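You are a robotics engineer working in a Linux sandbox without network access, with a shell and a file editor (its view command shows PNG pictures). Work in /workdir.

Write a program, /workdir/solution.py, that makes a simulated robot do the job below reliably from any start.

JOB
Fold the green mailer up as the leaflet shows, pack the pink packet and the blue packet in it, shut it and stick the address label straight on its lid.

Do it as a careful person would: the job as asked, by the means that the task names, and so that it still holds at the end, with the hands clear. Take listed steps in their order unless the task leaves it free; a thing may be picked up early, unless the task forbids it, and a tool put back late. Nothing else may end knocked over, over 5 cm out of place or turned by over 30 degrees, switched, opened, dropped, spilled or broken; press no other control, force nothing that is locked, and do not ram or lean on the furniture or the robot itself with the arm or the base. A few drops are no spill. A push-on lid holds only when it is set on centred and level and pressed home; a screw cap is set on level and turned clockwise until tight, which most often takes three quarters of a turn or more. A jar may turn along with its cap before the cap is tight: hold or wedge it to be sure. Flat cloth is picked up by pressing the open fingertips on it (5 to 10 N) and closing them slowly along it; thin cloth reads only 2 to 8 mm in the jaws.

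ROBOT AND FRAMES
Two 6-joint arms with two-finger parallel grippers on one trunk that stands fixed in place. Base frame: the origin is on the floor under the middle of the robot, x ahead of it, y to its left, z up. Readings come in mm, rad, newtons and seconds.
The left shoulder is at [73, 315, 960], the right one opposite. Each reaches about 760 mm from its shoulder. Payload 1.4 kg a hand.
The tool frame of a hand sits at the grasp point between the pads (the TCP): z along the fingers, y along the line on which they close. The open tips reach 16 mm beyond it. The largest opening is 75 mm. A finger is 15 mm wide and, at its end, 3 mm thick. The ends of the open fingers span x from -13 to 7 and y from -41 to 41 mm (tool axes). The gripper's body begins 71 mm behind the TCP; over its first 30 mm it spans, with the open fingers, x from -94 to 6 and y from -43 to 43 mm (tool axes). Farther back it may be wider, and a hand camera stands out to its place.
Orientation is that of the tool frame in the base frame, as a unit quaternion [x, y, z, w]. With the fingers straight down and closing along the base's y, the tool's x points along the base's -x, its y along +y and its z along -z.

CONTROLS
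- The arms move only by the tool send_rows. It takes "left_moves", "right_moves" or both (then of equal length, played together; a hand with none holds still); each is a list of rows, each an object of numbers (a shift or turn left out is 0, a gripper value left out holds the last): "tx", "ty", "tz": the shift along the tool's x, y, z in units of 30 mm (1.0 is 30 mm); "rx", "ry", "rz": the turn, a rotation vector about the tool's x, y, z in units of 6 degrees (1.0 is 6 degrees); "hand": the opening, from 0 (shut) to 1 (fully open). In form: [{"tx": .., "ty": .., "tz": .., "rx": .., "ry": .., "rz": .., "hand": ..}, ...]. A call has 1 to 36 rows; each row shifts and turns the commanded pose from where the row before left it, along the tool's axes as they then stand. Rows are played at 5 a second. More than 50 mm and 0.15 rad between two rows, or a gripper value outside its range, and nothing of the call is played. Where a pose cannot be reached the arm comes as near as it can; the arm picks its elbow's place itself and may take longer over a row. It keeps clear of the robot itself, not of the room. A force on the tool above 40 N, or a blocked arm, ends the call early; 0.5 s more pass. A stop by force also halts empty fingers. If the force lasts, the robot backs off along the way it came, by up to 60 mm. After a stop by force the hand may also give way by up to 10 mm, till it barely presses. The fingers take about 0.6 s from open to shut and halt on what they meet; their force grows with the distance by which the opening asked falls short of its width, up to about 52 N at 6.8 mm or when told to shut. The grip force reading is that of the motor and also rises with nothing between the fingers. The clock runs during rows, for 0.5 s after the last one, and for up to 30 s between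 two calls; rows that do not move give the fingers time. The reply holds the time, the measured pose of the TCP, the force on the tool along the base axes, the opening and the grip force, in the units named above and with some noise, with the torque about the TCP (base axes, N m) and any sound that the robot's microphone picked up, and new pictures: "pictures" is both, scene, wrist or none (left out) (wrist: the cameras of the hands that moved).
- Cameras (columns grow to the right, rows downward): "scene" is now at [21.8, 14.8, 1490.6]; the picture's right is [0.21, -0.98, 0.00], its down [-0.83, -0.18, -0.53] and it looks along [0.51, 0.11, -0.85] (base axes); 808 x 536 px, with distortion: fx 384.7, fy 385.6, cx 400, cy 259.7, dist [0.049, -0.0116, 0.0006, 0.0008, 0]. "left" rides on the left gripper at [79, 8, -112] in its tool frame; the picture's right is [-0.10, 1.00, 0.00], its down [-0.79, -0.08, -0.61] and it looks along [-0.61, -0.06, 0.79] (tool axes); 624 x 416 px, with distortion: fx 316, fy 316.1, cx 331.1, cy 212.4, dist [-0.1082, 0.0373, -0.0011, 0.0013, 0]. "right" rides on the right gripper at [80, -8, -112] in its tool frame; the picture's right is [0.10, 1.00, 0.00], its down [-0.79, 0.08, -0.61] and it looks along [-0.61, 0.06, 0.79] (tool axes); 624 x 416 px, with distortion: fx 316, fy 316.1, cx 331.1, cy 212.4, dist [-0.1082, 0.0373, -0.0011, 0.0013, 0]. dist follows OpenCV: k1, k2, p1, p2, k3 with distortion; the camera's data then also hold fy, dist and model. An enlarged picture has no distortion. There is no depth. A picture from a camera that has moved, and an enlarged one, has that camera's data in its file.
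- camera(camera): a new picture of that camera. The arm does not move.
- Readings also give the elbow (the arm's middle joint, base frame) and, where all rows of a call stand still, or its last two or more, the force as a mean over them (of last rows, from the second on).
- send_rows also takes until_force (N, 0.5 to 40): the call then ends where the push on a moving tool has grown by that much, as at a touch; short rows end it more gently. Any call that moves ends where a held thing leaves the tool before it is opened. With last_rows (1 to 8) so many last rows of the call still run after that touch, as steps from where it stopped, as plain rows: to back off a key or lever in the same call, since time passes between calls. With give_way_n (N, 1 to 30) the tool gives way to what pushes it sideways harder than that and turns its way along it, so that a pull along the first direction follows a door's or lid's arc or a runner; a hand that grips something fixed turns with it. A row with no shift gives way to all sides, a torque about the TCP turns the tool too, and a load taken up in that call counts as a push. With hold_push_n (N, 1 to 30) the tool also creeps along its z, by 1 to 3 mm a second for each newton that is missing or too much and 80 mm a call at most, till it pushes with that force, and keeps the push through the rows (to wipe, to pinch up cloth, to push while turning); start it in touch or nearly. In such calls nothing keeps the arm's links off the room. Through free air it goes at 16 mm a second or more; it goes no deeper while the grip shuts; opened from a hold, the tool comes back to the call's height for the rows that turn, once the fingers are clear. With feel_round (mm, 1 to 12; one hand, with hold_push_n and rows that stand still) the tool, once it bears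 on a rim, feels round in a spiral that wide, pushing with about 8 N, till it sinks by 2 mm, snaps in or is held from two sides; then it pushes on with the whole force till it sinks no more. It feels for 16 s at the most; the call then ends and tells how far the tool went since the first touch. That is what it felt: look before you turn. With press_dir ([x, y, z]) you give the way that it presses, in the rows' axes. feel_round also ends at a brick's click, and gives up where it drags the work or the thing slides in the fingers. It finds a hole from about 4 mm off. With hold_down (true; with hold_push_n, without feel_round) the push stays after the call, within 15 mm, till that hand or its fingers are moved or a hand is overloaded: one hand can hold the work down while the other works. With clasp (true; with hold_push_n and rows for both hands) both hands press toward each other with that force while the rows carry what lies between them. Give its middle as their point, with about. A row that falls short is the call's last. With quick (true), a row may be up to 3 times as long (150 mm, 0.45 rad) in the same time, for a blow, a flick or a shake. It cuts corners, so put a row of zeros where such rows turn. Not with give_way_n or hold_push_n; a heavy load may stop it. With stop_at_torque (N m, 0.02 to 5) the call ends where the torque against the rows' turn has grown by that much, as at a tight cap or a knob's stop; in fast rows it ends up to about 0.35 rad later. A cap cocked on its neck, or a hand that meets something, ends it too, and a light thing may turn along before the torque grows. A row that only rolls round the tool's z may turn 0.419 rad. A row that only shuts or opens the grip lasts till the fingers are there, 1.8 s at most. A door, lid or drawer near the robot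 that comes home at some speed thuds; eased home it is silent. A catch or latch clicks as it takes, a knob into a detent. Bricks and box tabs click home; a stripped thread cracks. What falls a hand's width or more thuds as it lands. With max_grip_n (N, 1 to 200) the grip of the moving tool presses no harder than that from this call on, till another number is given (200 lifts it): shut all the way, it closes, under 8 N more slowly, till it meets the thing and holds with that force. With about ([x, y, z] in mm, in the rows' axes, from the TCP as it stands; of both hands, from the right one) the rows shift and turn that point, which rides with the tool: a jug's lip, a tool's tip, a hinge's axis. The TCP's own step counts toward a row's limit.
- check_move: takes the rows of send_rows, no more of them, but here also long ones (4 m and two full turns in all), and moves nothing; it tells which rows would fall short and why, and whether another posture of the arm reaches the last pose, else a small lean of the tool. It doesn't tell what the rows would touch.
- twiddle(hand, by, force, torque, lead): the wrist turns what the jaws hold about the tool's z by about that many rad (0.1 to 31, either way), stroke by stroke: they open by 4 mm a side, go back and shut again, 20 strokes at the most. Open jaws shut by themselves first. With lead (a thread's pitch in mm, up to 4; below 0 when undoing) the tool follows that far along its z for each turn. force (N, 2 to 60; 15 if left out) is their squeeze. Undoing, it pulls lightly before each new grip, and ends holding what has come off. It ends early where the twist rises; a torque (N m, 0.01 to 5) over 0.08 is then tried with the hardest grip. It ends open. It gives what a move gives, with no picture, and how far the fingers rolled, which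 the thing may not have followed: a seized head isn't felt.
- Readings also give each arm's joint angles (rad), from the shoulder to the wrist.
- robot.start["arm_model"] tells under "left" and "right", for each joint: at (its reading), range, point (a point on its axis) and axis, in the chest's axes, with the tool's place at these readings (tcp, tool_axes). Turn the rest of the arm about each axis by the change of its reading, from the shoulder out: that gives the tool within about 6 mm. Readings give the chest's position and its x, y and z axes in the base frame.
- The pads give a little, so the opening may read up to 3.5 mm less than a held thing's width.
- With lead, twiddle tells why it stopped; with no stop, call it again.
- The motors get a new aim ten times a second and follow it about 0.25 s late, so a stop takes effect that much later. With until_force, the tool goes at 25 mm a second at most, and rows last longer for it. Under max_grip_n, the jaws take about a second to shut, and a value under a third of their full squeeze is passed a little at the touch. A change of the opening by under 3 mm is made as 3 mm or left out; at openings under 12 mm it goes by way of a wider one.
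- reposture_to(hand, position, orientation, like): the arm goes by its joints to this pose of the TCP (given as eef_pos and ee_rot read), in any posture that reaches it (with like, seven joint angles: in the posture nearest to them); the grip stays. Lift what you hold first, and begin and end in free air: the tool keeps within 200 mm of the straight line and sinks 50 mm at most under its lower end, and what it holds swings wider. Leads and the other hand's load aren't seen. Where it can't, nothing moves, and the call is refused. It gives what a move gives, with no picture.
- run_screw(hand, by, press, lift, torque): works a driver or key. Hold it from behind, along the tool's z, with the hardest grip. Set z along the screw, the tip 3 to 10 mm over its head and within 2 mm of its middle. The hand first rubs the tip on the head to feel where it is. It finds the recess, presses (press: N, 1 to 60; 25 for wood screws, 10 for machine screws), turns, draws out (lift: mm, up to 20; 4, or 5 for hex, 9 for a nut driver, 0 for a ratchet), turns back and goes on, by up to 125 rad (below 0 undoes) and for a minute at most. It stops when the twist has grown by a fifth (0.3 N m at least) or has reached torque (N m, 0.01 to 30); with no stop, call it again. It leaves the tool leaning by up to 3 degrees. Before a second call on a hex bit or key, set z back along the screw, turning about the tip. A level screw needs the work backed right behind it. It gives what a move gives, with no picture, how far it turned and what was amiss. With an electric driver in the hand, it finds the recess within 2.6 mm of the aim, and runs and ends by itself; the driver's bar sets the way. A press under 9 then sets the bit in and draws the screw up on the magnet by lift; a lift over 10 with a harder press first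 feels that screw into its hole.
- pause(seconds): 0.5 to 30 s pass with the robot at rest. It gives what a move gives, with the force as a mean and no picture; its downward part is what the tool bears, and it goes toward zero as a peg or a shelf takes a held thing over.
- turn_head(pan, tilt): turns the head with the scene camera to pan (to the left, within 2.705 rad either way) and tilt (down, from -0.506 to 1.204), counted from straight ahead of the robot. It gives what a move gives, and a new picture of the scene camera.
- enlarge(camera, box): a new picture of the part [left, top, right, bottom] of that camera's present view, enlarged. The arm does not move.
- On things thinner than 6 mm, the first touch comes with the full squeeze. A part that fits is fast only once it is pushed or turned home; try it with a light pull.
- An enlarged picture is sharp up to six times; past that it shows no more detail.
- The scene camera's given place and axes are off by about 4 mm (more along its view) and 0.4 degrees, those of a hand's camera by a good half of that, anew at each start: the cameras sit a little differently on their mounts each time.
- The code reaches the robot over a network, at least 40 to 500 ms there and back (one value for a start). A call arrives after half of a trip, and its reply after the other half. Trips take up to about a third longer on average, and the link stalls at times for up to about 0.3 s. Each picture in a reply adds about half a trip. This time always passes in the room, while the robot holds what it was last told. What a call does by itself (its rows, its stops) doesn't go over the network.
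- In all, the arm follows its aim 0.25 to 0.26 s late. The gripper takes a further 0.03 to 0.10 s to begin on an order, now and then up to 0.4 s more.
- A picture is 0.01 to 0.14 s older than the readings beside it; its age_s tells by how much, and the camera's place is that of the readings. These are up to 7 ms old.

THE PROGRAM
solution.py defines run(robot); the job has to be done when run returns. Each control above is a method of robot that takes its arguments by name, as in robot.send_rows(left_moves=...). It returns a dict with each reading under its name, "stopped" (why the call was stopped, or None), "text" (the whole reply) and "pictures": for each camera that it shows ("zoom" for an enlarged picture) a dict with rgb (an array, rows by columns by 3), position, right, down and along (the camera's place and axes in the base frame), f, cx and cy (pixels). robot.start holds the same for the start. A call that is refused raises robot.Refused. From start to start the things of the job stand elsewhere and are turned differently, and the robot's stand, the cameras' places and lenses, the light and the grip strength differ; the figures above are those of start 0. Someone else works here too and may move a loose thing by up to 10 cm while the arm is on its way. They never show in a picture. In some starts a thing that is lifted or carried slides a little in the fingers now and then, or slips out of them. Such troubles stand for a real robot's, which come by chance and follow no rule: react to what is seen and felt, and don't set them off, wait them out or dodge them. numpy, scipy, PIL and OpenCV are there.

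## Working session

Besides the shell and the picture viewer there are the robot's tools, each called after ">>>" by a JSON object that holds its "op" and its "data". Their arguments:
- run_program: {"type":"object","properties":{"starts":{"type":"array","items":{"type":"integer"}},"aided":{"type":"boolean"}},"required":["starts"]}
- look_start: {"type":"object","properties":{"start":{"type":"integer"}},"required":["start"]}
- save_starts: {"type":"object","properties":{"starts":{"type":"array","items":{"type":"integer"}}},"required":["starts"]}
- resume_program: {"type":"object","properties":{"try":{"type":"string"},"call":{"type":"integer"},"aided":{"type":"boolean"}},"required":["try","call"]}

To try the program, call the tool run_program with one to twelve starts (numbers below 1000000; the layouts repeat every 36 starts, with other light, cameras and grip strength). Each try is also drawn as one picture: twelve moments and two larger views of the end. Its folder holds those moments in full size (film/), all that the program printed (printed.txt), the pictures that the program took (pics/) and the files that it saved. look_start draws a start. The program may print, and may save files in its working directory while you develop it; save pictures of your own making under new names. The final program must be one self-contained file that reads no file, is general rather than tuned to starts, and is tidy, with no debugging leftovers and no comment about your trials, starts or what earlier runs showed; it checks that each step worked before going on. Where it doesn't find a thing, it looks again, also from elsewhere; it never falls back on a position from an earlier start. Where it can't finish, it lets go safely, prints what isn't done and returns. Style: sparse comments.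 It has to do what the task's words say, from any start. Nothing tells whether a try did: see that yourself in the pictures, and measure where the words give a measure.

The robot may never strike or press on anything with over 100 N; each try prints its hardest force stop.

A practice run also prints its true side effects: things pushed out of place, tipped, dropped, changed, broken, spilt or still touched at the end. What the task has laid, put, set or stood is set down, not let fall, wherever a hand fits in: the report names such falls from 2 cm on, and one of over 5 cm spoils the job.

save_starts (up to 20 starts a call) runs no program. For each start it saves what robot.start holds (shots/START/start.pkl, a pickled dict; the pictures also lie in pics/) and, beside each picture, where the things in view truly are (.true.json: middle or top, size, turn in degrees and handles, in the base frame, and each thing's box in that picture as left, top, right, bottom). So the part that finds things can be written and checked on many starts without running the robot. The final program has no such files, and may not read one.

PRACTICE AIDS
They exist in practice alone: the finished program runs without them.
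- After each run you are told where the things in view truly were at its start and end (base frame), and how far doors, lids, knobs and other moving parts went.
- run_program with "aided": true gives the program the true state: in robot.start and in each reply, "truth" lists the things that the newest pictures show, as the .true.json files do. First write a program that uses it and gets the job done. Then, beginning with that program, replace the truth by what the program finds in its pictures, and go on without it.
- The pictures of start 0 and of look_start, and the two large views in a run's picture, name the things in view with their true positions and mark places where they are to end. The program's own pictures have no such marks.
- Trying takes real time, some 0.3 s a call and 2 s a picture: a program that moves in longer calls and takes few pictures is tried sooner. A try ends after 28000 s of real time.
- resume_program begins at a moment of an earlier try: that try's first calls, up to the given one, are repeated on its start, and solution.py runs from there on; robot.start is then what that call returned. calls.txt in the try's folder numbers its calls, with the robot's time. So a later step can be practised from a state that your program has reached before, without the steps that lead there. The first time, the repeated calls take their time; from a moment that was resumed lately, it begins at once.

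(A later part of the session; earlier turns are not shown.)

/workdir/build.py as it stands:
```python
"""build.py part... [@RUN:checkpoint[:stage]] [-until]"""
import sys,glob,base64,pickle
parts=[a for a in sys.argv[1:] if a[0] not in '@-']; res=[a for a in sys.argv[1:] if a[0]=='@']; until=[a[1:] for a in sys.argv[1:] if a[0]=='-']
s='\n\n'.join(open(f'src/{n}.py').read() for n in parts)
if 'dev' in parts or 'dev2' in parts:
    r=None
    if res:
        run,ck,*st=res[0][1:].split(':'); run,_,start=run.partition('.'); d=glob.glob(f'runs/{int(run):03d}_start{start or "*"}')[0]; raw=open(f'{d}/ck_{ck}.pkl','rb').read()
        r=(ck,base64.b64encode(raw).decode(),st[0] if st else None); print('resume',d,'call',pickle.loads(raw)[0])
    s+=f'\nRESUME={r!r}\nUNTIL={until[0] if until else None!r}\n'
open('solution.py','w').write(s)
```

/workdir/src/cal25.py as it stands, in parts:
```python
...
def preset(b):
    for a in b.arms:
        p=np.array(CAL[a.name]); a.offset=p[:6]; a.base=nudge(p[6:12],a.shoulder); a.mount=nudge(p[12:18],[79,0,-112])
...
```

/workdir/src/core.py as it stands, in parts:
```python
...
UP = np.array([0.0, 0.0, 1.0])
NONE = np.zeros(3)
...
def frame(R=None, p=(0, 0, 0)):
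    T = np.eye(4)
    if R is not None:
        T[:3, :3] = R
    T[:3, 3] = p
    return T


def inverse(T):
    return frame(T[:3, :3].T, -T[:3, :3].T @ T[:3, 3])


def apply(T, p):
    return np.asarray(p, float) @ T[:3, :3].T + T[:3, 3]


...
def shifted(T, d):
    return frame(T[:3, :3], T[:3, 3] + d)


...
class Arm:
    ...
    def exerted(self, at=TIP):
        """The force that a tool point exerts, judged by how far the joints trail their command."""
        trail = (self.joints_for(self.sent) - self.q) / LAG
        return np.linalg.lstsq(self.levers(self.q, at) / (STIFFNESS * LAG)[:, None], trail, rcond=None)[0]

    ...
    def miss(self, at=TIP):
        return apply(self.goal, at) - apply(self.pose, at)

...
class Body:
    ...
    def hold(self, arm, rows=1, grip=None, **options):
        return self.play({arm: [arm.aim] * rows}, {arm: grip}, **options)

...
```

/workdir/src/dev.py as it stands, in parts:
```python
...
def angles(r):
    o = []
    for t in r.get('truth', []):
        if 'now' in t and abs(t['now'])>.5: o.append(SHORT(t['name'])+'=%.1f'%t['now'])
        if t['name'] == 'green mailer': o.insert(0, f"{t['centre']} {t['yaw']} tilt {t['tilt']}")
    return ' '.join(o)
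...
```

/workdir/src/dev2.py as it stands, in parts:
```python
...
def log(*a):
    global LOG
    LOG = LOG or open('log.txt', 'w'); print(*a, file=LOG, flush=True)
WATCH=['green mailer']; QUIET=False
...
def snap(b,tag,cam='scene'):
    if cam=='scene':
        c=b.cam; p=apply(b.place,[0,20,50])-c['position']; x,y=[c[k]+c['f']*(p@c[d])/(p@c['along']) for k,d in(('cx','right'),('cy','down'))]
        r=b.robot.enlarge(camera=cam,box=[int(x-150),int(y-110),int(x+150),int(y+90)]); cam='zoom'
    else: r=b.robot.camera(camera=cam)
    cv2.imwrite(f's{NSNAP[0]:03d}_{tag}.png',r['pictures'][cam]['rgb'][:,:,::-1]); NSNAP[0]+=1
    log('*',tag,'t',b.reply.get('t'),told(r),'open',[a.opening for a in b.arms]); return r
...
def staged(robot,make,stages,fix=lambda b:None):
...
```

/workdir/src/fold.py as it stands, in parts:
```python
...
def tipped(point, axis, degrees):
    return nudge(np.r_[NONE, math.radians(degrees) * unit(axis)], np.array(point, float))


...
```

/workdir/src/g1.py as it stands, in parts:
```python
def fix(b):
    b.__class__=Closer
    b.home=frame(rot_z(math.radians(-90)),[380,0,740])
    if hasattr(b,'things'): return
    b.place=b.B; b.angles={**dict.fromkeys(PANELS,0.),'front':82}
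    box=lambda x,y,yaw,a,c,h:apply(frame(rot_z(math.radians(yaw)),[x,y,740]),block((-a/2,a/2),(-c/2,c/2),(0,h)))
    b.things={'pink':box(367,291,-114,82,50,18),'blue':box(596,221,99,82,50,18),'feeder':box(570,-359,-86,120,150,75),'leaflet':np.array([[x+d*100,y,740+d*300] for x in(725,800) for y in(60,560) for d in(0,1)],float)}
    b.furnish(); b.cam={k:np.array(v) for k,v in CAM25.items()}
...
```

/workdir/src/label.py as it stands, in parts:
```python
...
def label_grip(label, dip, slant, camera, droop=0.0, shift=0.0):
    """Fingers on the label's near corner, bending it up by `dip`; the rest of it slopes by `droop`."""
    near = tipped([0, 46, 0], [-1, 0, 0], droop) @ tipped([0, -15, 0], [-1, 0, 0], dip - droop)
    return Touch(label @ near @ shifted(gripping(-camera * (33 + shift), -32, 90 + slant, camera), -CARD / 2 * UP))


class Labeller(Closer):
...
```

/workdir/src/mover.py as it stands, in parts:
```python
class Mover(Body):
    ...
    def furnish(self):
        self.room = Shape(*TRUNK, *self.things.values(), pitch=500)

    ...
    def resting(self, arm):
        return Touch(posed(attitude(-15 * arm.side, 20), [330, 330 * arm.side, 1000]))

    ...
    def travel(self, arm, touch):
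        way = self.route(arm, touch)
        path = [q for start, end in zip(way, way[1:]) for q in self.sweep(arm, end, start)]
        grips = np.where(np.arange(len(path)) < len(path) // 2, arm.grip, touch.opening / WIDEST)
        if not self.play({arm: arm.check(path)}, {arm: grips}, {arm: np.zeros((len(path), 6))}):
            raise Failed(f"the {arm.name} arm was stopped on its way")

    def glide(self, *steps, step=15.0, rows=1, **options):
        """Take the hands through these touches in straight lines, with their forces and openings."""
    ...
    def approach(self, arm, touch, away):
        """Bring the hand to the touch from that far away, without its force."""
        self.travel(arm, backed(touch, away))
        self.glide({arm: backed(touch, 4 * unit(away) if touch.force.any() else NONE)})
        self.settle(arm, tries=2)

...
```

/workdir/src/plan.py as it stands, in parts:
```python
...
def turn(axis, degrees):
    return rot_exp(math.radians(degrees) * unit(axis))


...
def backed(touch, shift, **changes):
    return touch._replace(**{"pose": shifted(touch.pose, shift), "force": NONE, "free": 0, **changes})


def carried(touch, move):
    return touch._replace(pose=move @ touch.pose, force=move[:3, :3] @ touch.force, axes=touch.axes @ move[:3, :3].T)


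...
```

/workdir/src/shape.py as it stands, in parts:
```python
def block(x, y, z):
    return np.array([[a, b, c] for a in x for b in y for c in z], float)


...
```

View /workdir/tmp/a.png

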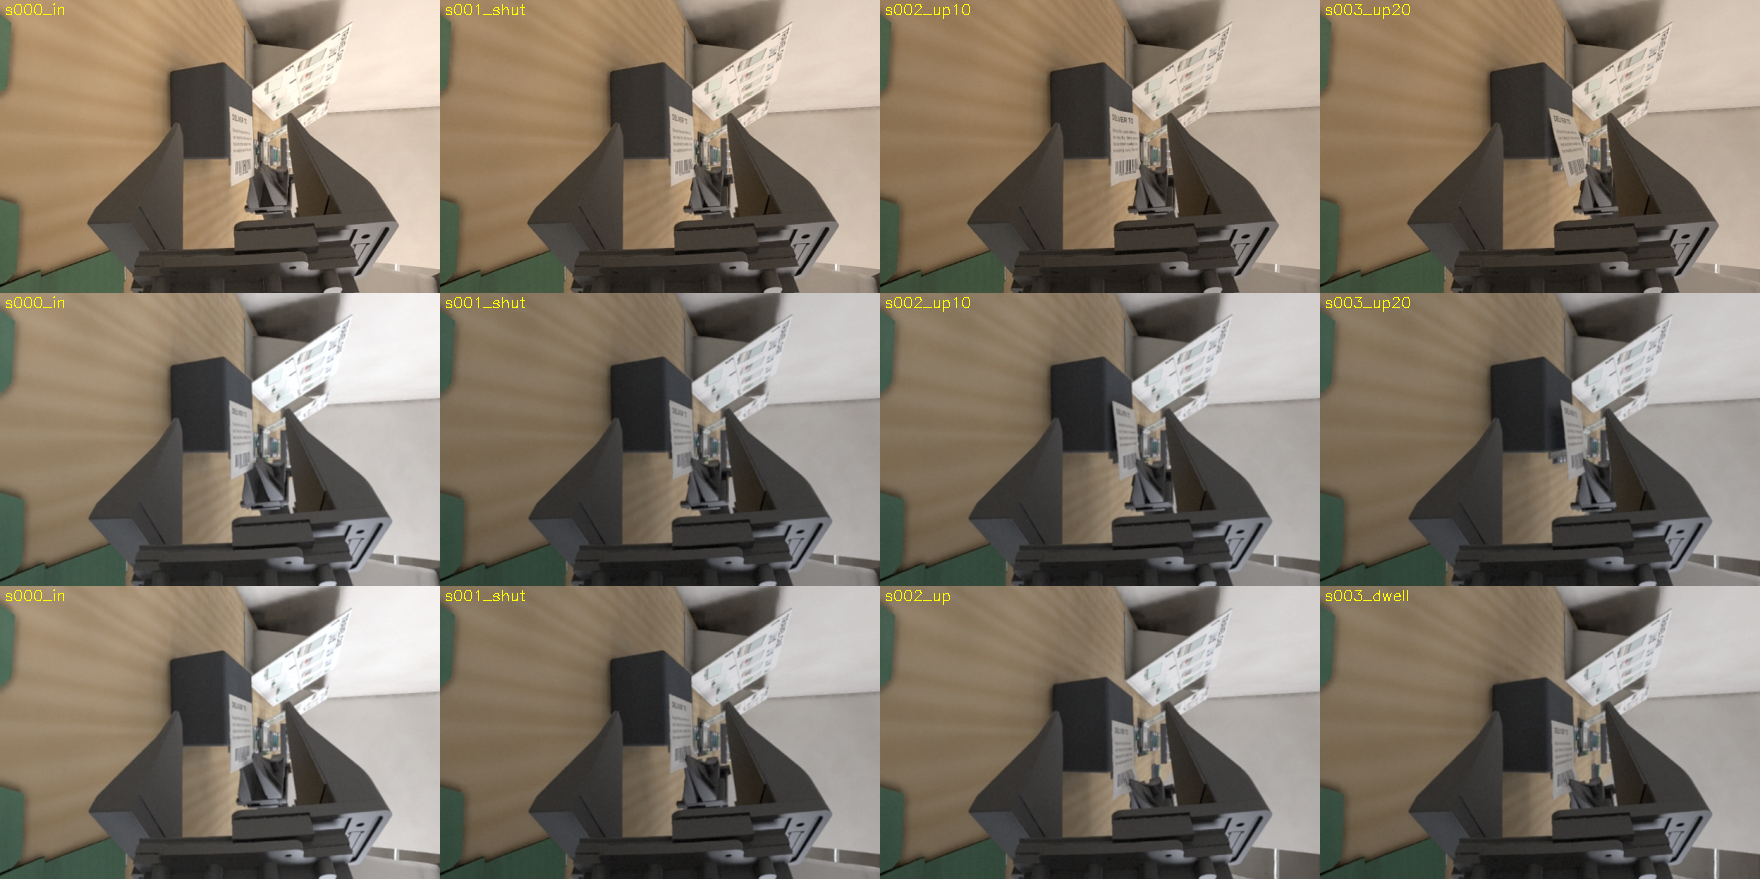

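```bash
cd /workdir && for r in 068_start97 067_start25 066_start25; do echo "#### $r"; awk '/^V=|^def peel/{f=1} f' runs/$r/solution.py | grep -v '^RESUME' | cut -c1-260; done; ls runs | tail -22; cat runs/068_start97/calls.txt | tail -12 | cut -c1-200
```

```text
#### 068_start97
def peel(b):
    L,R=b.arms
    box=lambda x,y,yaw,a,c,h:apply(frame(rot_z(math.radians(yaw)),[x,y,740]),block((-a/2,a/2),(-c/2,c/2),(0,h)))
    b.things['feeder']=box(580,-359,-86,120,118,75); b.furnish()
    b.label=P=frame(turn(UP,-86),[543,-362,815-1.5])
    held=lambda P,u,slant,cam=1:Touch(shifted(P,3*UP)@tipped([0,-15.3,1.5],[-1,0,0],30)@gripping(u,-30,90+slant,cam))
    s=b.plan('take label',lambda c,*s:[b.stage({R:held(P,*s,c)}),b.stage({R:backed(held(P,*s,c),-30*P[:3,1])})],[(0,-20,20),(0,-40,40)],ways=[(1,),(-1,)])
    b.travel(L,b.resting(L))
    t=held(P,*s[1:],s[0])
    b.travel(R,backed(t,-30*P[:3,1],opening=50))
    W=lambda x,y,z,r:Touch(watcher(L,[x,y,z],[540,-360,800],[sin(r),0,cos(r)]),72)
    w=b.plan('watch',lambda *w:[b.stage({L:W(*w),R:t})],[(520,440,560),(-90,-130,60),(900,860,1050),(90,0,200)]); b.travel(L,W(*w))
    b.glide({R:backed(t,NONE,opening=50)}); b.settle(R); lab(b,'in','left')
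    b.held=t
def peel2(b):
    L,R=b.arms; t=b.held; P=b.label
    for o in (30,20,12,0): b.glide({R:t._replace(opening=o)},rows=2); lab(b,'o%d'%o,'left')
    for up,on in((8,0),(20,0),(35,0),(50,0),(70,0)):
        b.glide({R:backed(t,up*UP+on*P[:3,1])},step=5); lab(b,'up%d'%up,'left')
    lab(b,'up','right')
STAGES={'peel':peel,'peel2':peel2}


V=int(os.environ.get('V') or int(os.getcwd().split('start')[1])//36)
def make(robot):
    b=Closer(robot); preset(b); b.B=frame(turn(UP,-90),[390,-9,740]); del b.things; return b
def peel(b):
    L,R=b.arms
    box=lambda x,y,yaw,a,c,h:apply(frame(rot_z(math.radians(yaw)),[x,y,740]),block((-a/2,a/2),(-c/2,c/2),(0,h)))
    b.things['feeder']=box(580,-359,-86,120,118,75); b.furnish(); b.angles['front']=0
    b.label=P=frame(turn(UP,-86),[543,-362,815-1.5])
    t=b.held=Touch(shifted(P,1*UP)@tipped([0,-15.3,1.5],[-1,0,0],8)@gripping(40*(V==2),-33,90+30,-1))
    b.travel(L,b.resting(L))
    b.travel(R,backed(t,-22*P[:3,1],opening=16))
    b.travel(L,Touch(watcher(L,[523,-74,902],[540,-360,800],[1,0,0]),72))
    b.glide({R:backed(t,NONE,opening=16)}); b.settle(R); lab(b,'in','left')
def peel2(b):
    L,R=b.arms; t=b.held; P=b.label; out=-P[:3,1]
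    if V==0:
        for k in (6,10,15,22,30,45,60): b.glide({R:backed(t,k*UP,opening=16)},rows=2); lab(b,'up%d'%k,'left')
    if V==1:
        b.glide({R:backed(t,7*UP,opening=16)},{R:backed(t,8*UP)},rows=2); lab(b,'shut','left')
        b.glide({R:backed(t,60*UP+30*out)},step=34); lab(b,'up','left')
        for k in range(3): b.hold(R,36); lab(b,'dwell','left')
    if V==2:
        b.glide({R:backed(t,2*UP)},rows=2); lab(b,'shut','left')
        for k in (10,20,40,60): b.glide({R:backed(t,k*UP)},rows=3); lab(b,'up%d'%k,'left')
    if V==3:
        b.glide({R:backed(t,2*UP)},rows=2); lab(b,'shut','left')
        d=R.read[:3,:3].T@(110*UP+20*out)/30
        b.take(b.robot.send_rows(right_moves=[dict(tx=d[0],ty=d[1],tz=d[2]),{},dict(tx=-d[0]*.7,ty=-d[1]*.7,tz=-d[2]*.7)],quick=True)); b.resync(R); lab(b,'jerk','left')
STAGES={'peel':peel,'peel2':peel2}
def run(robot): staged(robot,make,STAGES,fix)

UNTIL=None
#### 067_start25
def peel(b):
    L,R=b.arms
    box=lambda x,y,yaw,a,c,h:apply(frame(rot_z(math.radians(yaw)),[x,y,740]),block((-a/2,a/2),(-c/2,c/2),(0,h)))
    b.things['feeder']=box(580,-359,-86,120,118,75); b.furnish()
    b.label=P=frame(turn(UP,-86),[543,-362,815-1.5])
    held=lambda P,u,slant,cam=1:Touch(shifted(P,3*UP)@tipped([0,-15.3,1.5],[-1,0,0],30)@gripping(u,-30,90+slant,cam))
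    s=b.plan('take label',lambda c,*s:[b.stage({R:held(P,*s,c)}),b.stage({R:backed(held(P,*s,c),-30*P[:3,1])})],[(0,-20,20),(0,-40,40)],ways=[(1,),(-1,)])
    b.travel(L,b.resting(L))
    t=held(P,*s[1:],s[0])
    b.travel(R,backed(t,-30*P[:3,1],opening=50))
    W=lambda x,y,z,r:Touch(watcher(L,[x,y,z],[540,-360,800],[sin(r),0,cos(r)]),72)
    w=b.plan('watch',lambda *w:[b.stage({L:W(*w),R:t})],[(520,440,560),(-90,-130,60),(900,860,1050),(90,0,200)]); b.travel(L,W(*w))
    b.glide({R:backed(t,NONE,opening=50)}); b.settle(R); lab(b,'in','left')
    b.held=t
def peel2(b):
    L,R=b.arms; t=b.held; P=b.label
    for o in (30,20,12,0): b.glide({R:t._replace(opening=o)},rows=2); lab(b,'o%d'%o,'left')
    for up,on in((8,0),(20,0),(35,0),(50,0),(70,0)):
        b.glide({R:backed(t,up*UP+on*P[:3,1])},step=5); lab(b,'up%d'%up,'left')
    lab(b,'up','right')
STAGES={'peel':peel,'peel2':peel2}


def make(robot):
    b=Closer(robot); preset(b); b.B=frame(turn(UP,-90),[390,-9,740]); del b.things; return b
def peel(b):
    L,R=b.arms; log(os.getcwd())
    box=lambda x,y,yaw,a,c,h:apply(frame(rot_z(math.radians(yaw)),[x,y,740]),block((-a/2,a/2),(-c/2,c/2),(0,h)))
    b.things['feeder']=box(580,-359,-86,120,118,75); b.furnish(); b.angles['front']=0
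    b.label=P=frame(turn(UP,-86),[543,-362,815-1.5])
    t=b.held=Touch(shifted(P,1*UP)@tipped([0,-15.3,1.5],[-1,0,0],8)@gripping(0,-33,90+30,-1))
    b.travel(L,b.resting(L))
    b.travel(R,backed(t,-22*P[:3,1],opening=16))
    b.travel(L,Touch(watcher(L,[523,-74,902],[540,-360,800],[1,0,0]),72))
    b.glide({R:backed(t,NONE,opening=16)}); b.settle(R); lab(b,'in','left')
def peel2(b):
    L,R=b.arms; t=b.held; P=b.label
    b.glide({R:t},rows=2); lab(b,'shut','left')
    for k in (5,10,20,30,45):
        b.glide({R:t._replace(force=k/3*unit(-P[:3,1]+.15*UP))},rows=2); lab(b,'out%d'%k,'left')
        if np.linalg.norm(R.miss())>8: break
    for k in (0,8,20,40):
        b.glide({R:backed(t,k*UP)},rows=3); lab(b,'up%d'%k,'left')
STAGES={'peel':peel,'peel2':peel2}
def run(robot): staged(robot,make,STAGES,fix)

UNTIL=None
#### 066_start25
def peel(b):
    L,R=b.arms
    box=lambda x,y,yaw,a,c,h:apply(frame(rot_z(math.radians(yaw)),[x,y,740]),block((-a/2,a/2),(-c/2,c/2),(0,h)))
    b.things['feeder']=box(580,-359,-86,120,118,75); b.furnish()
    b.label=P=frame(turn(UP,-86),[543,-362,815-1.5])
    held=lambda P,u,slant,cam=1:Touch(shifted(P,3*UP)@tipped([0,-15.3,1.5],[-1,0,0],30)@gripping(u,-30,90+slant,cam))
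    s=b.plan('take label',lambda c,*s:[b.stage({R:held(P,*s,c)}),b.stage({R:backed(held(P,*s,c),-30*P[:3,1])})],[(0,-20,20),(0,-40,40)],ways=[(1,),(-1,)])
    b.travel(L,b.resting(L))
    t=held(P,*s[1:],s[0])
    b.travel(R,backed(t,-30*P[:3,1],opening=50))
    W=lambda x,y,z,r:Touch(watcher(L,[x,y,z],[540,-360,800],[sin(r),0,cos(r)]),72)
    w=b.plan('watch',lambda *w:[b.stage({L:W(*w),R:t})],[(520,440,560),(-90,-130,60),(900,860,1050),(90,0,200)]); b.travel(L,W(*w))
    b.glide({R:backed(t,NONE,opening=50)}); b.settle(R); lab(b,'in','left')
    b.held=t
def peel2(b):
    L,R=b.arms; t=b.held; P=b.label
    for o in (30,20,12,0): b.glide({R:t._replace(opening=o)},rows=2); lab(b,'o%d'%o,'left')
    for up,on in((8,0),(20,0),(35,0),(50,0),(70,0)):
        b.glide({R:backed(t,up*UP+on*P[:3,1])},step=5); lab(b,'up%d'%up,'left')
    lab(b,'up','right')
STAGES={'peel':peel,'peel2':peel2}

UNTIL=None
054_start25
055_start25
056_start25
057_start25
058_start25
059_start25
060_start25
061_start25
062_start25
063_start25
064_start25
065_start25
066_start25
067_start25
068_start133
068_start25
068_start61
068_start97
069_start25
069_start61
070_start25
071_start25
7 19.2 s send_rows
8 19.3 s camera
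9 20.3 s send_rows
10 20.4 s camera
11 21.8 s send_rows
12 21.8 s camera
13 23.1 s send_rows
14 23.2 s camera
15 24.5 s send_rows
16 24.6 s camera
17 25.8 s send_rows
18 25.9 s camera
```

```bash
cd /workdir && cat > src/g3.py <<'E'
V=int(os.environ.get('V') or int(os.getcwd().split('start')[1])//36)
WATCH[:]=['address label']
def make(robot):
    b=Labeller(robot); preset(b); b.B=frame(turn(UP,-90),[390,-9,740]); del b.things; return b
def lab(b,tag,pic=False):
    R=b.right; log(tag,'miss',R.miss(),'exert',R.exerted(),'read',R.force,'open',R.opening)
    if pic: k=b.place; b.place=shifted(b.label,-50*UP); b.snap(tag); b.place=k
VAR=[(33,6,40,'roll'),(33,6,40,'up'),(33,6,8,'up'),(0,0,20,'twist'),(40,30,8,'up'),(33,6,40,'yaw')]
def peel(b):
    L,R=b.arms; u,slant,dip,how=VAR[V]
    b.label=P=frame(turn(UP,-86),[543,-362,815]); b.things['feeder']=apply(P,block((-60,60),(-15,96),(-75,0))); b.furnish(); b.angles['front']=0
    t=label_grip(P,dip,slant,-1,0,u-33); t=t._replace(at=apply(inverse(t.pose)@P,[min(u,33),-15,0]))
    b.travel(L,b.resting(L))
    b.approach(R,backed(t,NONE,opening=12+dip),-25*P[:3,1]); lab(b,'in')
    b.glide({R:t},rows=8); b.hold(R,2); lab(b,'shut',1)
    about=lambda p,ax,a:carried(t,P@tipped(p,ax,a)@inverse(P))
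    if how=='up':
        for f in (2,4,6,8,10,12,14):
            b.glide({R:t._replace(force=f*UP)},rows=2); lab(b,'f%d'%f)
            if R.miss()[2]<-8: break
    if how=='roll':
        for a in (5,10,15,20,25): b.glide({R:about([16.7,0,0],[0,-1,0],a)},rows=2); lab(b,'r%d'%a,a in(10,25))
    if how=='twist':
        for a in (10,20,30,0,-15,-30,0): b.glide({R:about([0,0,0],[0,-1,0],a)},rows=2); lab(b,'t%d'%a,a in(30,-30))
    if how=='yaw':
        for a in (5,10,0,-5,-10,0): b.glide({R:about([0,0,0],UP,a)},rows=2); lab(b,'y%d'%a,a in(10,-10))
    lab(b,'after',1)
    b.glide({R:backed(t,20*UP)},rows=4); lab(b,'lift',1)
STAGES={'peel':peel}
def run(robot): staged(robot,make,STAGES,lambda b:(fix(b),setattr(b,'__class__',Labeller)))
E
python3 build.py core blank shape plan mover fold lid label dev2 cal25 g1 g3 && for v in 0 2 3 4 5; do V=$v python3 dry.py 2>&1 | tail -1; done
```

```text
== end 19 s
sol.Failed: the right arm does not reach (joints [-0.63, 0.96, 2.46, -1.71, 0.75, 1.37])
== end 26 s
== end 24 s
== end 20 s
```

```bash
cd /workdir && sed -i 's/(33,6,8,.up.)/(33,6,20,"up")/' src/g3.py && python3 build.py core blank shape plan mover fold lid label dev2 cal25 g1 g3 && V=2 python3 dry.py | tail -1
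```

```text
== end 23 s
```

>>> {"op": "run_program", "data": {"starts": [25,61,97,133,169,205], "aided": true}}

```text
start 25: the program ran to its end; ended at 23 s after 18 calls; force stops 0; side effects: order label is still touched; picture: runs/072_start25/film.png
truly, at the start (base frame, mm): green mailer middle [390.0, -9.0, 742.0], turned -90.0 degrees; pink packet middle [367.0, 291.0, 749.0], turned -114.0 degrees; green mailer inside top [394.0, -9.0, 743.0], turned -90.0 degrees; blue packet middle [596.0, 221.0, 749.0], turned 99.0 degrees; address label middle [543.0, -362.0, 815.0], turned -86.0 degrees; green mailer right front ear middle [301.0, -120.0, 742.0], turned to -0.0 degrees (shut 90.0, open 0.0); green mailer right outer wall middle [390.0, -129.0, 742.0], turned to 0.0 degrees (shut 90.0, open 0.0); green mailer right wall top middle [390.0, -163.0, 742.0], turned to -0.0 degrees (shut 90.0, open 0.0); green mailer right inner wall middle [390.0, -198.0, 742.0], turned to -0.0 degrees (shut 90.0, open 0.0); green mailer front wall middle [300.0, -9.0, 742.0], turned to -0.0 degrees (shut 90.0, open 0.0); green mailer left front ear middle [301.0, 102.0, 742.0], turned to 0.0 degrees (shut 90.0, open 0.0); green mailer right back ear middle [479.0, -120.0, 742.0], turned to -0.0 degrees (shut 90.0, open 0.0); green mailer left wall top middle [390.0, 146.0, 742.0], turned to -0.0 degrees (shut 90.0, open 0.0); green mailer left outer wall middle [390.0, 111.0, 742.0], turned to 0.0 degrees (shut 90.0, open 0.0); green mailer left inner wall middle [390.0, 181.0, 742.0], turned to -0.0 degrees (shut 90.0, open 0.0); green mailer back wall middle [481.0, -8.0, 742.0], turned to -0.1 degrees (shut 90.0, open 0.0)
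truly, at the end (base frame, mm): green mailer middle [390.0, -9.0, 742.0], turned -90.0 degrees; pink packet middle [367.0, 291.0, 749.0], turned -114.0 degrees; green mailer inside top [394.0, -9.0, 743.0], turned -90.0 degrees; blue packet middle [596.0, 221.0, 749.0], turned 99.0 degrees; address label middle [543.0, -360.0, 833.0], turned -85.0 degrees; label feeder middle [580.0, -359.0, 777.0], turned -86.0 degrees; teal swab middle [543.0, -539.0, 755.0], turned 1.0 degrees; teal swab middle [544.0, -564.0, 755.0], turned 1.0 degrees; swab rest middle [544.0, -614.0, 747.0], turned -89.0 degrees; green mailer right inner wall middle [390.0, -198.0, 742.0], turned to -0.0 degrees (shut 90.0, open 0.0); green mailer right wall top middle [390.0, -163.0, 742.0], turned to -0.0 degrees (shut 90.0, open 0.0); green mailer right back ear middle [479.0, -120.0, 742.0], turned to -0.0 degrees (shut 90.0, open 0.0); green mailer right outer wall middle [390.0, -129.0, 742.0], turned to 0.0 degrees (shut 90.0, open 0.0); green mailer right lid wing middle [570.0, -109.0, 742.0], turned to -0.0 degrees (shut 90.0, open 0.0); green mailer left inner wall middle [390.0, 181.0, 742.0], turned to -0.0 degrees (shut 90.0, open 0.0); green mailer left wall top middle [390.0, 146.0, 742.0], turned to -0.0 degrees (shut 90.0, open 0.0)
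truly, parts that move: green mailer right front ear turns from 90 (shut) to 0 (open) degrees: -0 at the start, -0 to -0 on the way, -0 at the end; green mailer right outer wall turns from 90 (shut) to 0 (open) degrees: 0 at the start, 0 to 0 on the way, 0 at the end; green mailer right wall top turns from 90 (shut) to 0 (open) degrees: -0 at the start, -0 to -0 on the way, -0 at the end; green mailer right inner wall turns from 90 (shut) to 0 (open) degrees: -0 at the start, -0 to -0 on the way, -0 at the end; green mailer front wall turns from 90 (shut) to 0 (open) degrees: -0 at the start, -0 to -0 on the way, -0 at the end; green mailer left front ear turns from 90 (shut) to 0 (open) degrees: 0 at the start, 0 to 0 on the way, 0 at the end; green mailer right back ear turns from 90 (shut) to 0 (open) degrees: -0 at the start, -0 to -0 on the way, -0 at the end; green mailer left wall top turns from 90 (shut) to 0 (open) degrees: -0 at the start, -0 to -0 on the way, -0 at the end

start 61: the program ran to its end; ended at 27 s after 17 calls; force stops 0; side effects: order label is still touched; picture: runs/072_start61/film.png
truly, at the start (base frame, mm): green mailer middle [390.0, -8.0, 742.0], turned -90.0 degrees; pink packet middle [366.0, 291.0, 749.0], turned -114.0 degrees; green mailer inside top [394.0, -8.0, 743.0], turned -90.0 degrees; blue packet middle [596.0, 221.0, 749.0], turned 99.0 degrees; address label middle [543.0, -362.0, 815.0], turned -86.0 degrees; green mailer left front ear middle [301.0, 103.0, 742.0], turned to 0.0 degrees (shut 90.0, open 0.0); green mailer right front ear middle [301.0, -120.0, 742.0], turned to -0.0 degrees (shut 90.0, open 0.0); green mailer front wall middle [300.0, -9.0, 742.0], turned to -0.0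 degrees (shut 90.0, open 0.0); green mailer left wall top middle [390.0, 146.0, 742.0], turned to -0.0 degrees (shut 90.0, open 0.0); green mailer left outer wall middle [390.0, 112.0, 742.0], turned to 0.0 degrees (shut 90.0, open 0.0); green mailer left inner wall middle [390.0, 181.0, 742.0], turned to -0.0 degrees (shut 90.0, open 0.0); green mailer right outer wall middle [390.0, -129.0, 742.0], turned to 0.0 degrees (shut 90.0, open 0.0); green mailer right wall top middle [390.0, -163.0, 742.0], turned to -0.0 degrees (shut 90.0, open 0.0); green mailer right inner wall middle [390.0, -198.0, 742.0], turned to -0.0 degrees (shut 90.0, open 0.0); green mailer left back ear middle [479.0, 103.0, 742.0], turned to -0.0 degrees (shut 90.0, open 0.0); green mailer right back ear middle [479.0, -120.0, 742.0], turned to -0.0 degrees (shut 90.0, open 0.0)
truly, at the end (base frame, mm): green mailer middle [390.0, -8.0, 742.0], turned -90.0 degrees; pink packet middle [366.0, 291.0, 749.0], turned -114.0 degrees; green mailer inside top [394.0, -8.0, 743.0], turned -90.0 degrees; blue packet middle [596.0, 221.0, 749.0], turned 99.0 degrees; address label middle [541.0, -363.0, 834.0], turned -86.0 degrees; label feeder middle [580.0, -360.0, 777.0], turned -85.0 degrees; teal swab middle [543.0, -539.0, 755.0], turned 1.0 degrees; teal swab middle [544.0, -564.0, 755.0], turned 1.0 degrees; oil stained swab middle [544.0, -589.0, 755.0], turned 1.0 degrees; swab rest middle [545.0, -614.0, 747.0], turned -89.0 degrees; green mailer right inner wall middle [390.0, -198.0, 742.0], turned to -0.0 degrees (shut 90.0, open 0.0); green mailer right wall top middle [390.0, -163.0, 742.0], turned to -0.0 degrees (shut 90.0, open 0.0); green mailer right back ear middle [479.0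, -120.0, 742.0], turned to -0.0 degrees (shut 90.0, open 0.0); green mailer right outer wall middle [390.0, -129.0, 742.0], turned to 0.0 degrees (shut 90.0, open 0.0); green mailer left inner wall middle [390.0, 181.0, 742.0], turned to -0.0 degrees (shut 90.0, open 0.0); green mailer right lid wing middle [570.0, -109.0, 742.0], turned to -0.0 degrees (shut 90.0, open 0.0)
truly, parts that move: green mailer left front ear turns from 90 (shut) to 0 (open) degrees: 0 at the start, 0 to 0 on the way, 0 at the end; green mailer right front ear turns from 90 (shut) to 0 (open) degrees: -0 at the start, -0 to -0 on the way, -0 at the end; green mailer front wall turns from 90 (shut) to 0 (open) degrees: -0 at the start, -0 to -0 on the way, -0 at the end; green mailer left wall top turns from 90 (shut) to 0 (open) degrees: -0 at the start, -0 to -0 on the way, -0 at the end; green mailer left outer wall turns from 90 (shut) to 0 (open) degrees: 0 at the start, 0 to 0 on the way, 0 at the end; green mailer left inner wall turns from 90 (shut) to 0 (open) degrees: -0 at the start, -0 to -0 on the way, -0 at the end; green mailer right outer wall turns from 90 (shut) to 0 (open) degrees: 0 at the start, 0 to 0 on the way, 0 at the end; green mailer right wall top turns from 90 (shut) to 0 (open) degrees: -0 at the start, -0 to -0 on the way, -0 at the end

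start 97: the program ran to its end; ended at 24 s after 18 calls; force stops 0; side effects: order label is still touched; picture: runs/072_start97/film.png
truly, at the start (base frame, mm): green mailer middle [390.0, -9.0, 742.0], turned -90.0 degrees; pink packet middle [367.0, 291.0, 749.0], turned -114.0 degrees; green mailer inside top [394.0, -9.0, 743.0], turned -90.0 degrees; blue packet middle [596.0, 221.0, 749.0], turned 99.0 degrees; address label middle [543.0, -362.0, 815.0], turned -86.0 degrees; green mailer right front ear middle [301.0, -120.0, 742.0], turned to -0.0 degrees (shut 90.0, open 0.0); green mailer right outer wall middle [390.0, -129.0, 742.0], turned to 0.0 degrees (shut 90.0, open 0.0); green mailer right wall top middle [390.0, -163.0, 742.0], turned to -0.0 degrees (shut 90.0, open 0.0); green mailer left front ear middle [301.0, 102.0, 742.0], turned to 0.0 degrees (shut 90.0, open 0.0); green mailer right inner wall middle [390.0, -198.0, 742.0], turned to -0.0 degrees (shut 90.0, open 0.0); green mailer front wall middle [300.0, -9.0, 742.0], turned to -0.0 degrees (shut 90.0, open 0.0); green mailer left wall top middle [390.0, 146.0, 742.0], turned to -0.0 degrees (shut 90.0, open 0.0); green mailer left inner wall middle [390.0, 181.0, 742.0], turned to -0.0 degrees (shut 90.0, open 0.0); green mailer left outer wall middle [390.0, 111.0, 742.0], turned to 0.0 degrees (shut 90.0, open 0.0); green mailer right back ear middle [479.0, -120.0, 742.0], turned to -0.0 degrees (shut 90.0, open 0.0); green mailer back wall middle [481.0, -8.0, 742.0], turned to -0.1 degrees (shut 90.0, open 0.0)
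truly, at the end (base frame, mm): green mailer middle [390.0, -9.0, 742.0], turned -90.0 degrees; pink packet middle [367.0, 291.0, 749.0], turned -114.0 degrees; green mailer inside top [394.0, -9.0, 743.0], turned -90.0 degrees; blue packet middle [596.0, 221.0, 749.0], turned 99.0 degrees; address label middle [539.0, -359.0, 830.0], turned -84.0 degrees; label feeder middle [581.0, -360.0, 777.0], turned -85.0 degrees; teal swab middle [543.0, -539.0, 755.0], turned 1.0 degrees; teal swab middle [544.0, -564.0, 755.0], turned 1.0 degrees; oil stained swab middle [544.0, -589.0, 755.0], turned 1.0 degrees; teal swab middle [544.0, -614.0, 755.0], turned 1.0 degrees; swab rest middle [544.0, -614.0, 747.0], turned -89.0 degrees; green mailer right inner wall middle [390.0, -198.0, 742.0], turned to -0.0 degrees (shut 90.0, open 0.0); teal swab middle [545.0, -639.0, 755.0], turned 1.0 degrees; green mailer right wall top middle [390.0, -163.0, 742.0], turned to -0.0 degrees (shut 90.0, open 0.0); teal swab middle [545.0, -664.0, 755.0], turned 1.0 degrees; green mailer right back ear middle [479.0, -120.0, 742.0], turned to -0.0 degrees (shut 90.0, open 0.0)
truly, parts that move: green mailer right front ear turns from 90 (shut) to 0 (open) degrees: -0 at the start, -0 to -0 on the way, -0 at the end; green mailer right outer wall turns from 90 (shut) to 0 (open) degrees: 0 at the start, 0 to 0 on the way, 0 at the end; green mailer right wall top turns from 90 (shut) to 0 (open) degrees: -0 at the start, -0 to -0 on the way, -0 at the end; green mailer left front ear turns from 90 (shut) to 0 (open) degrees: 0 at the start, 0 to 0 on the way, 0 at the end; green mailer right inner wall turns from 90 (shut) to 0 (open) degrees: -0 at the start, -0 to -0 on the way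, -0 at the end; green mailer front wall turns from 90 (shut) to 0 (open) degrees: -0 at the start, -0 to -0 on the way, -0 at the end; green mailer left wall top turns from 90 (shut) to 0 (open) degrees: -0 at the start, -0 to -0 on the way, -0 at the end; green mailer left inner wall turns from 90 (shut) to 0 (open) degrees: -0 at the start, -0 to -0 on the way, -0 at the end

start 133: the program ran to its end; ended at 33 s after 20 calls; force stops 0; side effects: order label is still touched; picture: runs/072_start133/film.png
truly, at the start (base frame, mm): green mailer middle [390.0, -9.0, 742.0], turned -90.0 degrees; pink packet middle [367.0, 291.0, 749.0], turned -114.0 degrees; green mailer inside top [394.0, -9.0, 743.0], turned -90.0 degrees; blue packet middle [596.0, 221.0, 749.0], turned 99.0 degrees; address label middle [543.0, -362.0, 815.0], turned -86.0 degrees; green mailer right front ear middle [301.0, -120.0, 742.0], turned to -0.0 degrees (shut 90.0, open 0.0); green mailer right wall top middle [390.0, -163.0, 742.0], turned to -0.0 degrees (shut 90.0, open 0.0); green mailer right outer wall middle [390.0, -129.0, 742.0], turned to 0.0 degrees (shut 90.0, open 0.0); green mailer right inner wall middle [390.0, -198.0, 742.0], turned to -0.0 degrees (shut 90.0, open 0.0); green mailer front wall middle [300.0, -9.0, 742.0], turned to -0.0 degrees (shut 90.0, open 0.0); green mailer left front ear middle [301.0, 102.0, 742.0], turned to 0.0 degrees (shut 90.0, open 0.0); green mailer right back ear middle [479.0, -120.0, 742.0], turned to -0.0 degrees (shut 90.0, open 0.0); green mailer left inner wall middle [390.0, 181.0, 742.0], turned to -0.0 degrees (shut 90.0, open 0.0); green mailer left wall top middle [390.0, 146.0, 742.0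], turned to -0.0 degrees (shut 90.0, open 0.0); green mailer left outer wall middle [390.0, 111.0, 742.0], turned to 0.0 degrees (shut 90.0, open 0.0); green mailer back wall middle [481.0, -8.0, 742.0], turned to -0.1 degrees (shut 90.0, open 0.0)
truly, at the end (base frame, mm): green mailer middle [390.0, -9.0, 742.0], turned -90.0 degrees; pink packet middle [367.0, 291.0, 749.0], turned -114.0 degrees; green mailer inside top [394.0, -9.0, 743.0], turned -90.0 degrees; blue packet middle [596.0, 221.0, 749.0], turned 99.0 degrees; address label middle [541.0, -361.0, 821.0], turned -86.0 degrees; label feeder middle [578.0, -359.0, 777.0], turned -86.0 degrees; teal swab middle [543.0, -539.0, 755.0], turned 1.0 degrees; green mailer right inner wall middle [390.0, -198.0, 742.0], turned to -0.0 degrees (shut 90.0, open 0.0); teal swab middle [544.0, -564.0, 755.0], turned 1.0 degrees; green mailer right wall top middle [390.0, -163.0, 742.0], turned to -0.0 degrees (shut 90.0, open 0.0); oil stained swab middle [544.0, -589.0, 755.0], turned 1.0 degrees; green mailer right back ear middle [479.0, -120.0, 742.0], turned to -0.0 degrees (shut 90.0, open 0.0); teal swab middle [544.0, -614.0, 755.0], turned 1.0 degrees; swab rest middle [544.0, -614.0, 747.0], turned -89.0 degrees; green mailer right outer wall middle [390.0, -129.0, 742.0], turned to 0.0 degrees (shut 90.0, open 0.0); green mailer right lid wing middle [570.0, -109.0, 742.0], turned to -0.0 degrees (shut 90.0, open 0.0)
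truly, parts that move: green mailer right front ear turns from 90 (shut) to 0 (open) degrees: -0 at the start, -0 to -0 on the way, -0 at the end; green mailer right wall top turns from 90 (shut) to 0 (open) degrees: -0 at the start, -0 to -0 on the way, -0 at the end; green mailer right outer wall turns from 90 (shut) to 0 (open) degrees: 0 at the start, 0 to 0 on the way, 0 at the end; green mailer right inner wall turns from 90 (shut) to 0 (open) degrees: -0 at the start, -0 to -0 on the way, -0 at the end; green mailer front wall turns from 90 (shut) to 0 (open) degrees: -0 at the start, -0 to -0 on the way, -0 at the end; green mailer left front ear turns from 90 (shut) to 0 (open) degrees: 0 at the start, 0 to 0 on the way, 0 at the end; green mailer right back ear turns from 90 (shut) to 0 (open) degrees: -0 at the start, -0 to -0 on the way, -0 at the end; green mailer left inner wall turns from 90 (shut) to 0 (open) degrees: -0 at the start, -0 to -0 on the way, -0 at the end

start 169: the program ran to its end; ended at 27 s after 18 calls; force stops 0; side effects: order label is still touched; picture: runs/072_start169/film.png
truly, at the start (base frame, mm): green mailer middle [390.0, -9.0, 742.0], turned -90.0 degrees; pink packet middle [367.0, 291.0, 749.0], turned -114.0 degrees; green mailer inside top [394.0, -9.0, 743.0], turned -90.0 degrees; blue packet middle [596.0, 221.0, 749.0], turned 99.0 degrees; address label middle [543.0, -362.0, 815.0], turned -86.0 degrees; green mailer right wall top middle [390.0, -163.0, 742.0], turned to -0.0 degrees (shut 90.0, open 0.0); green mailer right inner wall middle [390.0, -198.0, 742.0], turned to -0.0 degrees (shut 90.0, open 0.0); green mailer right outer wall middle [390.0, -129.0, 742.0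], turned to 0.0 degrees (shut 90.0, open 0.0); green mailer right front ear middle [301.0, -120.0, 742.0], turned to -0.0 degrees (shut 90.0, open 0.0); green mailer right back ear middle [479.0, -120.0, 742.0], turned to -0.0 degrees (shut 90.0, open 0.0); green mailer front wall middle [300.0, -9.0, 742.0], turned to -0.0 degrees (shut 90.0, open 0.0); green mailer left front ear middle [301.0, 102.0, 742.0], turned to 0.0 degrees (shut 90.0, open 0.0); green mailer left wall top middle [390.0, 146.0, 742.0], turned to -0.0 degrees (shut 90.0, open 0.0); green mailer left outer wall middle [390.0, 111.0, 742.0], turned to 0.0 degrees (shut 90.0, open 0.0); green mailer left inner wall middle [390.0, 181.0, 742.0], turned to -0.0 degrees (shut 90.0, open 0.0); green mailer back wall middle [481.0, -8.0, 742.0], turned to -0.1 degrees (shut 90.0, open 0.0)
truly, at the end (base frame, mm): green mailer middle [390.0, -9.0, 742.0], turned -90.0 degrees; pink packet middle [367.0, 291.0, 749.0], turned -114.0 degrees; green mailer inside top [394.0, -9.0, 743.0], turned -90.0 degrees; blue packet middle [596.0, 221.0, 749.0], turned 99.0 degrees; address label middle [542.0, -362.0, 818.0], turned -86.0 degrees; label feeder middle [579.0, -359.0, 777.0], turned -86.0 degrees; teal swab middle [543.0, -539.0, 755.0], turned 1.0 degrees; teal swab middle [544.0, -564.0, 755.0], turned 1.0 degrees; oil stained swab middle [544.0, -589.0, 755.0], turned 1.0 degrees; teal swab middle [544.0, -614.0, 755.0], turned 1.0 degrees; swab rest middle [544.0, -614.0, 747.0], turned -89.0 degrees; teal swab middle [545.0, -639.0, 755.0], turned 1.0 degrees; green mailer right inner wall middle [390.0, -198.0, 742.0], turned to -0.0 degrees (shut 90.0, open 0.0); teal swab middle [545.0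, -664.0, 755.0], turned 1.0 degrees; green mailer right wall top middle [390.0, -163.0, 742.0], turned to -0.0 degrees (shut 90.0, open 0.0); teal swab middle [546.0, -689.0, 755.0], turned 1.0 degrees
truly, parts that move: green mailer right wall top turns from 90 (shut) to 0 (open) degrees: -0 at the start, -0 to -0 on the way, -0 at the end; green mailer right inner wall turns from 90 (shut) to 0 (open) degrees: -0 at the start, -0 to -0 on the way, -0 at the end; green mailer right outer wall turns from 90 (shut) to 0 (open) degrees: 0 at the start, 0 to 0 on the way, 0 at the end; green mailer right front ear turns from 90 (shut) to 0 (open) degrees: -0 at the start, -0 to -0 on the way, -0 at the end; green mailer right back ear turns from 90 (shut) to 0 (open) degrees: -0 at the start, -0 to -0 on the way, -0 at the end; green mailer front wall turns from 90 (shut) to 0 (open) degrees: -0 at the start, -0 to -0 on the way, -0 at the end; green mailer left front ear turns from 90 (shut) to 0 (open) degrees: 0 at the start, 0 to 0 on the way, 0 at the end; green mailer left wall top turns from 90 (shut) to 0 (open) degrees: -0 at the start, -0 to -0 on the way, -0 at the end

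start 205: the program ran to its end; ended at 27 s after 18 calls; force stops 0; side effects: order label is still touched; picture: runs/072_start205/film.png
truly, at the start (base frame, mm): green mailer middle [390.0, -8.0, 742.0], turned -90.0 degrees; pink packet middle [366.0, 291.0, 749.0], turned -114.0 degrees; green mailer inside top [394.0, -8.0, 743.0], turned -90.0 degrees; blue packet middle [596.0, 221.0, 749.0], turned 99.0 degrees; address label middle [543.0, -362.0, 815.0], turned -86.0 degrees; green mailer left inner wall middle [390.0, 181.0, 742.0], turned to -0.0 degrees (shut 90.0, open 0.0); green mailer left wall top middle [390.0, 146.0, 742.0], turned to -0.0 degrees (shut 90.0, open 0.0); green mailer left outer wall middle [390.0, 112.0, 742.0], turned to 0.0 degrees (shut 90.0, open 0.0); green mailer left front ear middle [301.0, 103.0, 742.0], turned to 0.0 degrees (shut 90.0, open 0.0); green mailer right front ear middle [301.0, -120.0, 742.0], turned to -0.0 degrees (shut 90.0, open 0.0); green mailer right wall top middle [390.0, -163.0, 742.0], turned to -0.0 degrees (shut 90.0, open 0.0); green mailer right outer wall middle [390.0, -129.0, 742.0], turned to 0.0 degrees (shut 90.0, open 0.0); green mailer left back ear middle [479.0, 103.0, 742.0], turned to -0.0 degrees (shut 90.0, open 0.0); green mailer right inner wall middle [390.0, -198.0, 742.0], turned to -0.0 degrees (shut 90.0, open 0.0); green mailer front wall middle [300.0, -9.0, 742.0], turned to -0.0 degrees (shut 90.0, open 0.0); green mailer right back ear middle [479.0, -120.0, 742.0], turned to -0.0 degrees (shut 90.0, open 0.0)
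truly, at the end (base frame, mm): green mailer middle [390.0, -8.0, 742.0], turned -90.0 degrees; pink packet middle [366.0, 291.0, 749.0], turned -114.0 degrees; green mailer inside top [394.0, -8.0, 743.0], turned -90.0 degrees; blue packet middle [596.0, 221.0, 749.0], turned 99.0 degrees; address label middle [542.0, -360.0, 835.0], turned -87.0 degrees; label feeder middle [580.0, -359.0, 777.0], turned -86.0 degrees; teal swab middle [543.0, -539.0, 755.0], turned 1.0 degrees; teal swab middle [544.0, -564.0, 755.0], turned 1.0 degrees; oil stained swab middle [544.0, -589.0, 755.0], turned 1.0 degrees; swab rest middle [545.0, -614.0, 747.0], turned -89.0 degrees; green mailer right inner wall middle [390.0, -198.0, 742.0], turned to -0.0 degrees (shut 90.0, open 0.0); green mailer right wall top middle [390.0, -163.0, 742.0], turned to -0.0 degrees (shut 90.0, open 0.0); green mailer right back ear middle [479.0, -120.0, 742.0], turned to -0.0 degrees (shut 90.0, open 0.0); green mailer right outer wall middle [390.0, -129.0, 742.0], turned to 0.0 degrees (shut 90.0, open 0.0); green mailer right lid wing middle [570.0, -109.0, 742.0], turned to -0.0 degrees (shut 90.0, open 0.0); green mailer left inner wall middle [390.0, 181.0, 742.0], turned to -0.0 degrees (shut 90.0, open 0.0)
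truly, parts that move: green mailer left inner wall turns from 90 (shut) to 0 (open) degrees: -0 at the start, -0 to -0 on the way, -0 at the end; green mailer left wall top turns from 90 (shut) to 0 (open) degrees: -0 at the start, -0 to -0 on the way, -0 at the end; green mailer left outer wall turns from 90 (shut) to 0 (open) degrees: 0 at the start, 0 to 0 on the way, 0 at the end; green mailer left front ear turns from 90 (shut) to 0 (open) degrees: 0 at the start, 0 to 0 on the way, 0 at the end; green mailer right front ear turns from 90 (shut) to 0 (open) degrees: -0 at the start, -0 to -0 on the way, -0 at the end; green mailer right wall top turns from 90 (shut) to 0 (open) degrees: -0 at the start, -0 to -0 on the way, -0 at the end; green mailer right outer wall turns from 90 (shut) to 0 (open) degrees: 0 at the start, 0 to 0 on the way, 0 at the end; green mailer left back ear turns from 90 (shut) to 0 (open) degrees: -0 at the start, -0 to -0 on the way, -0 at the end
```

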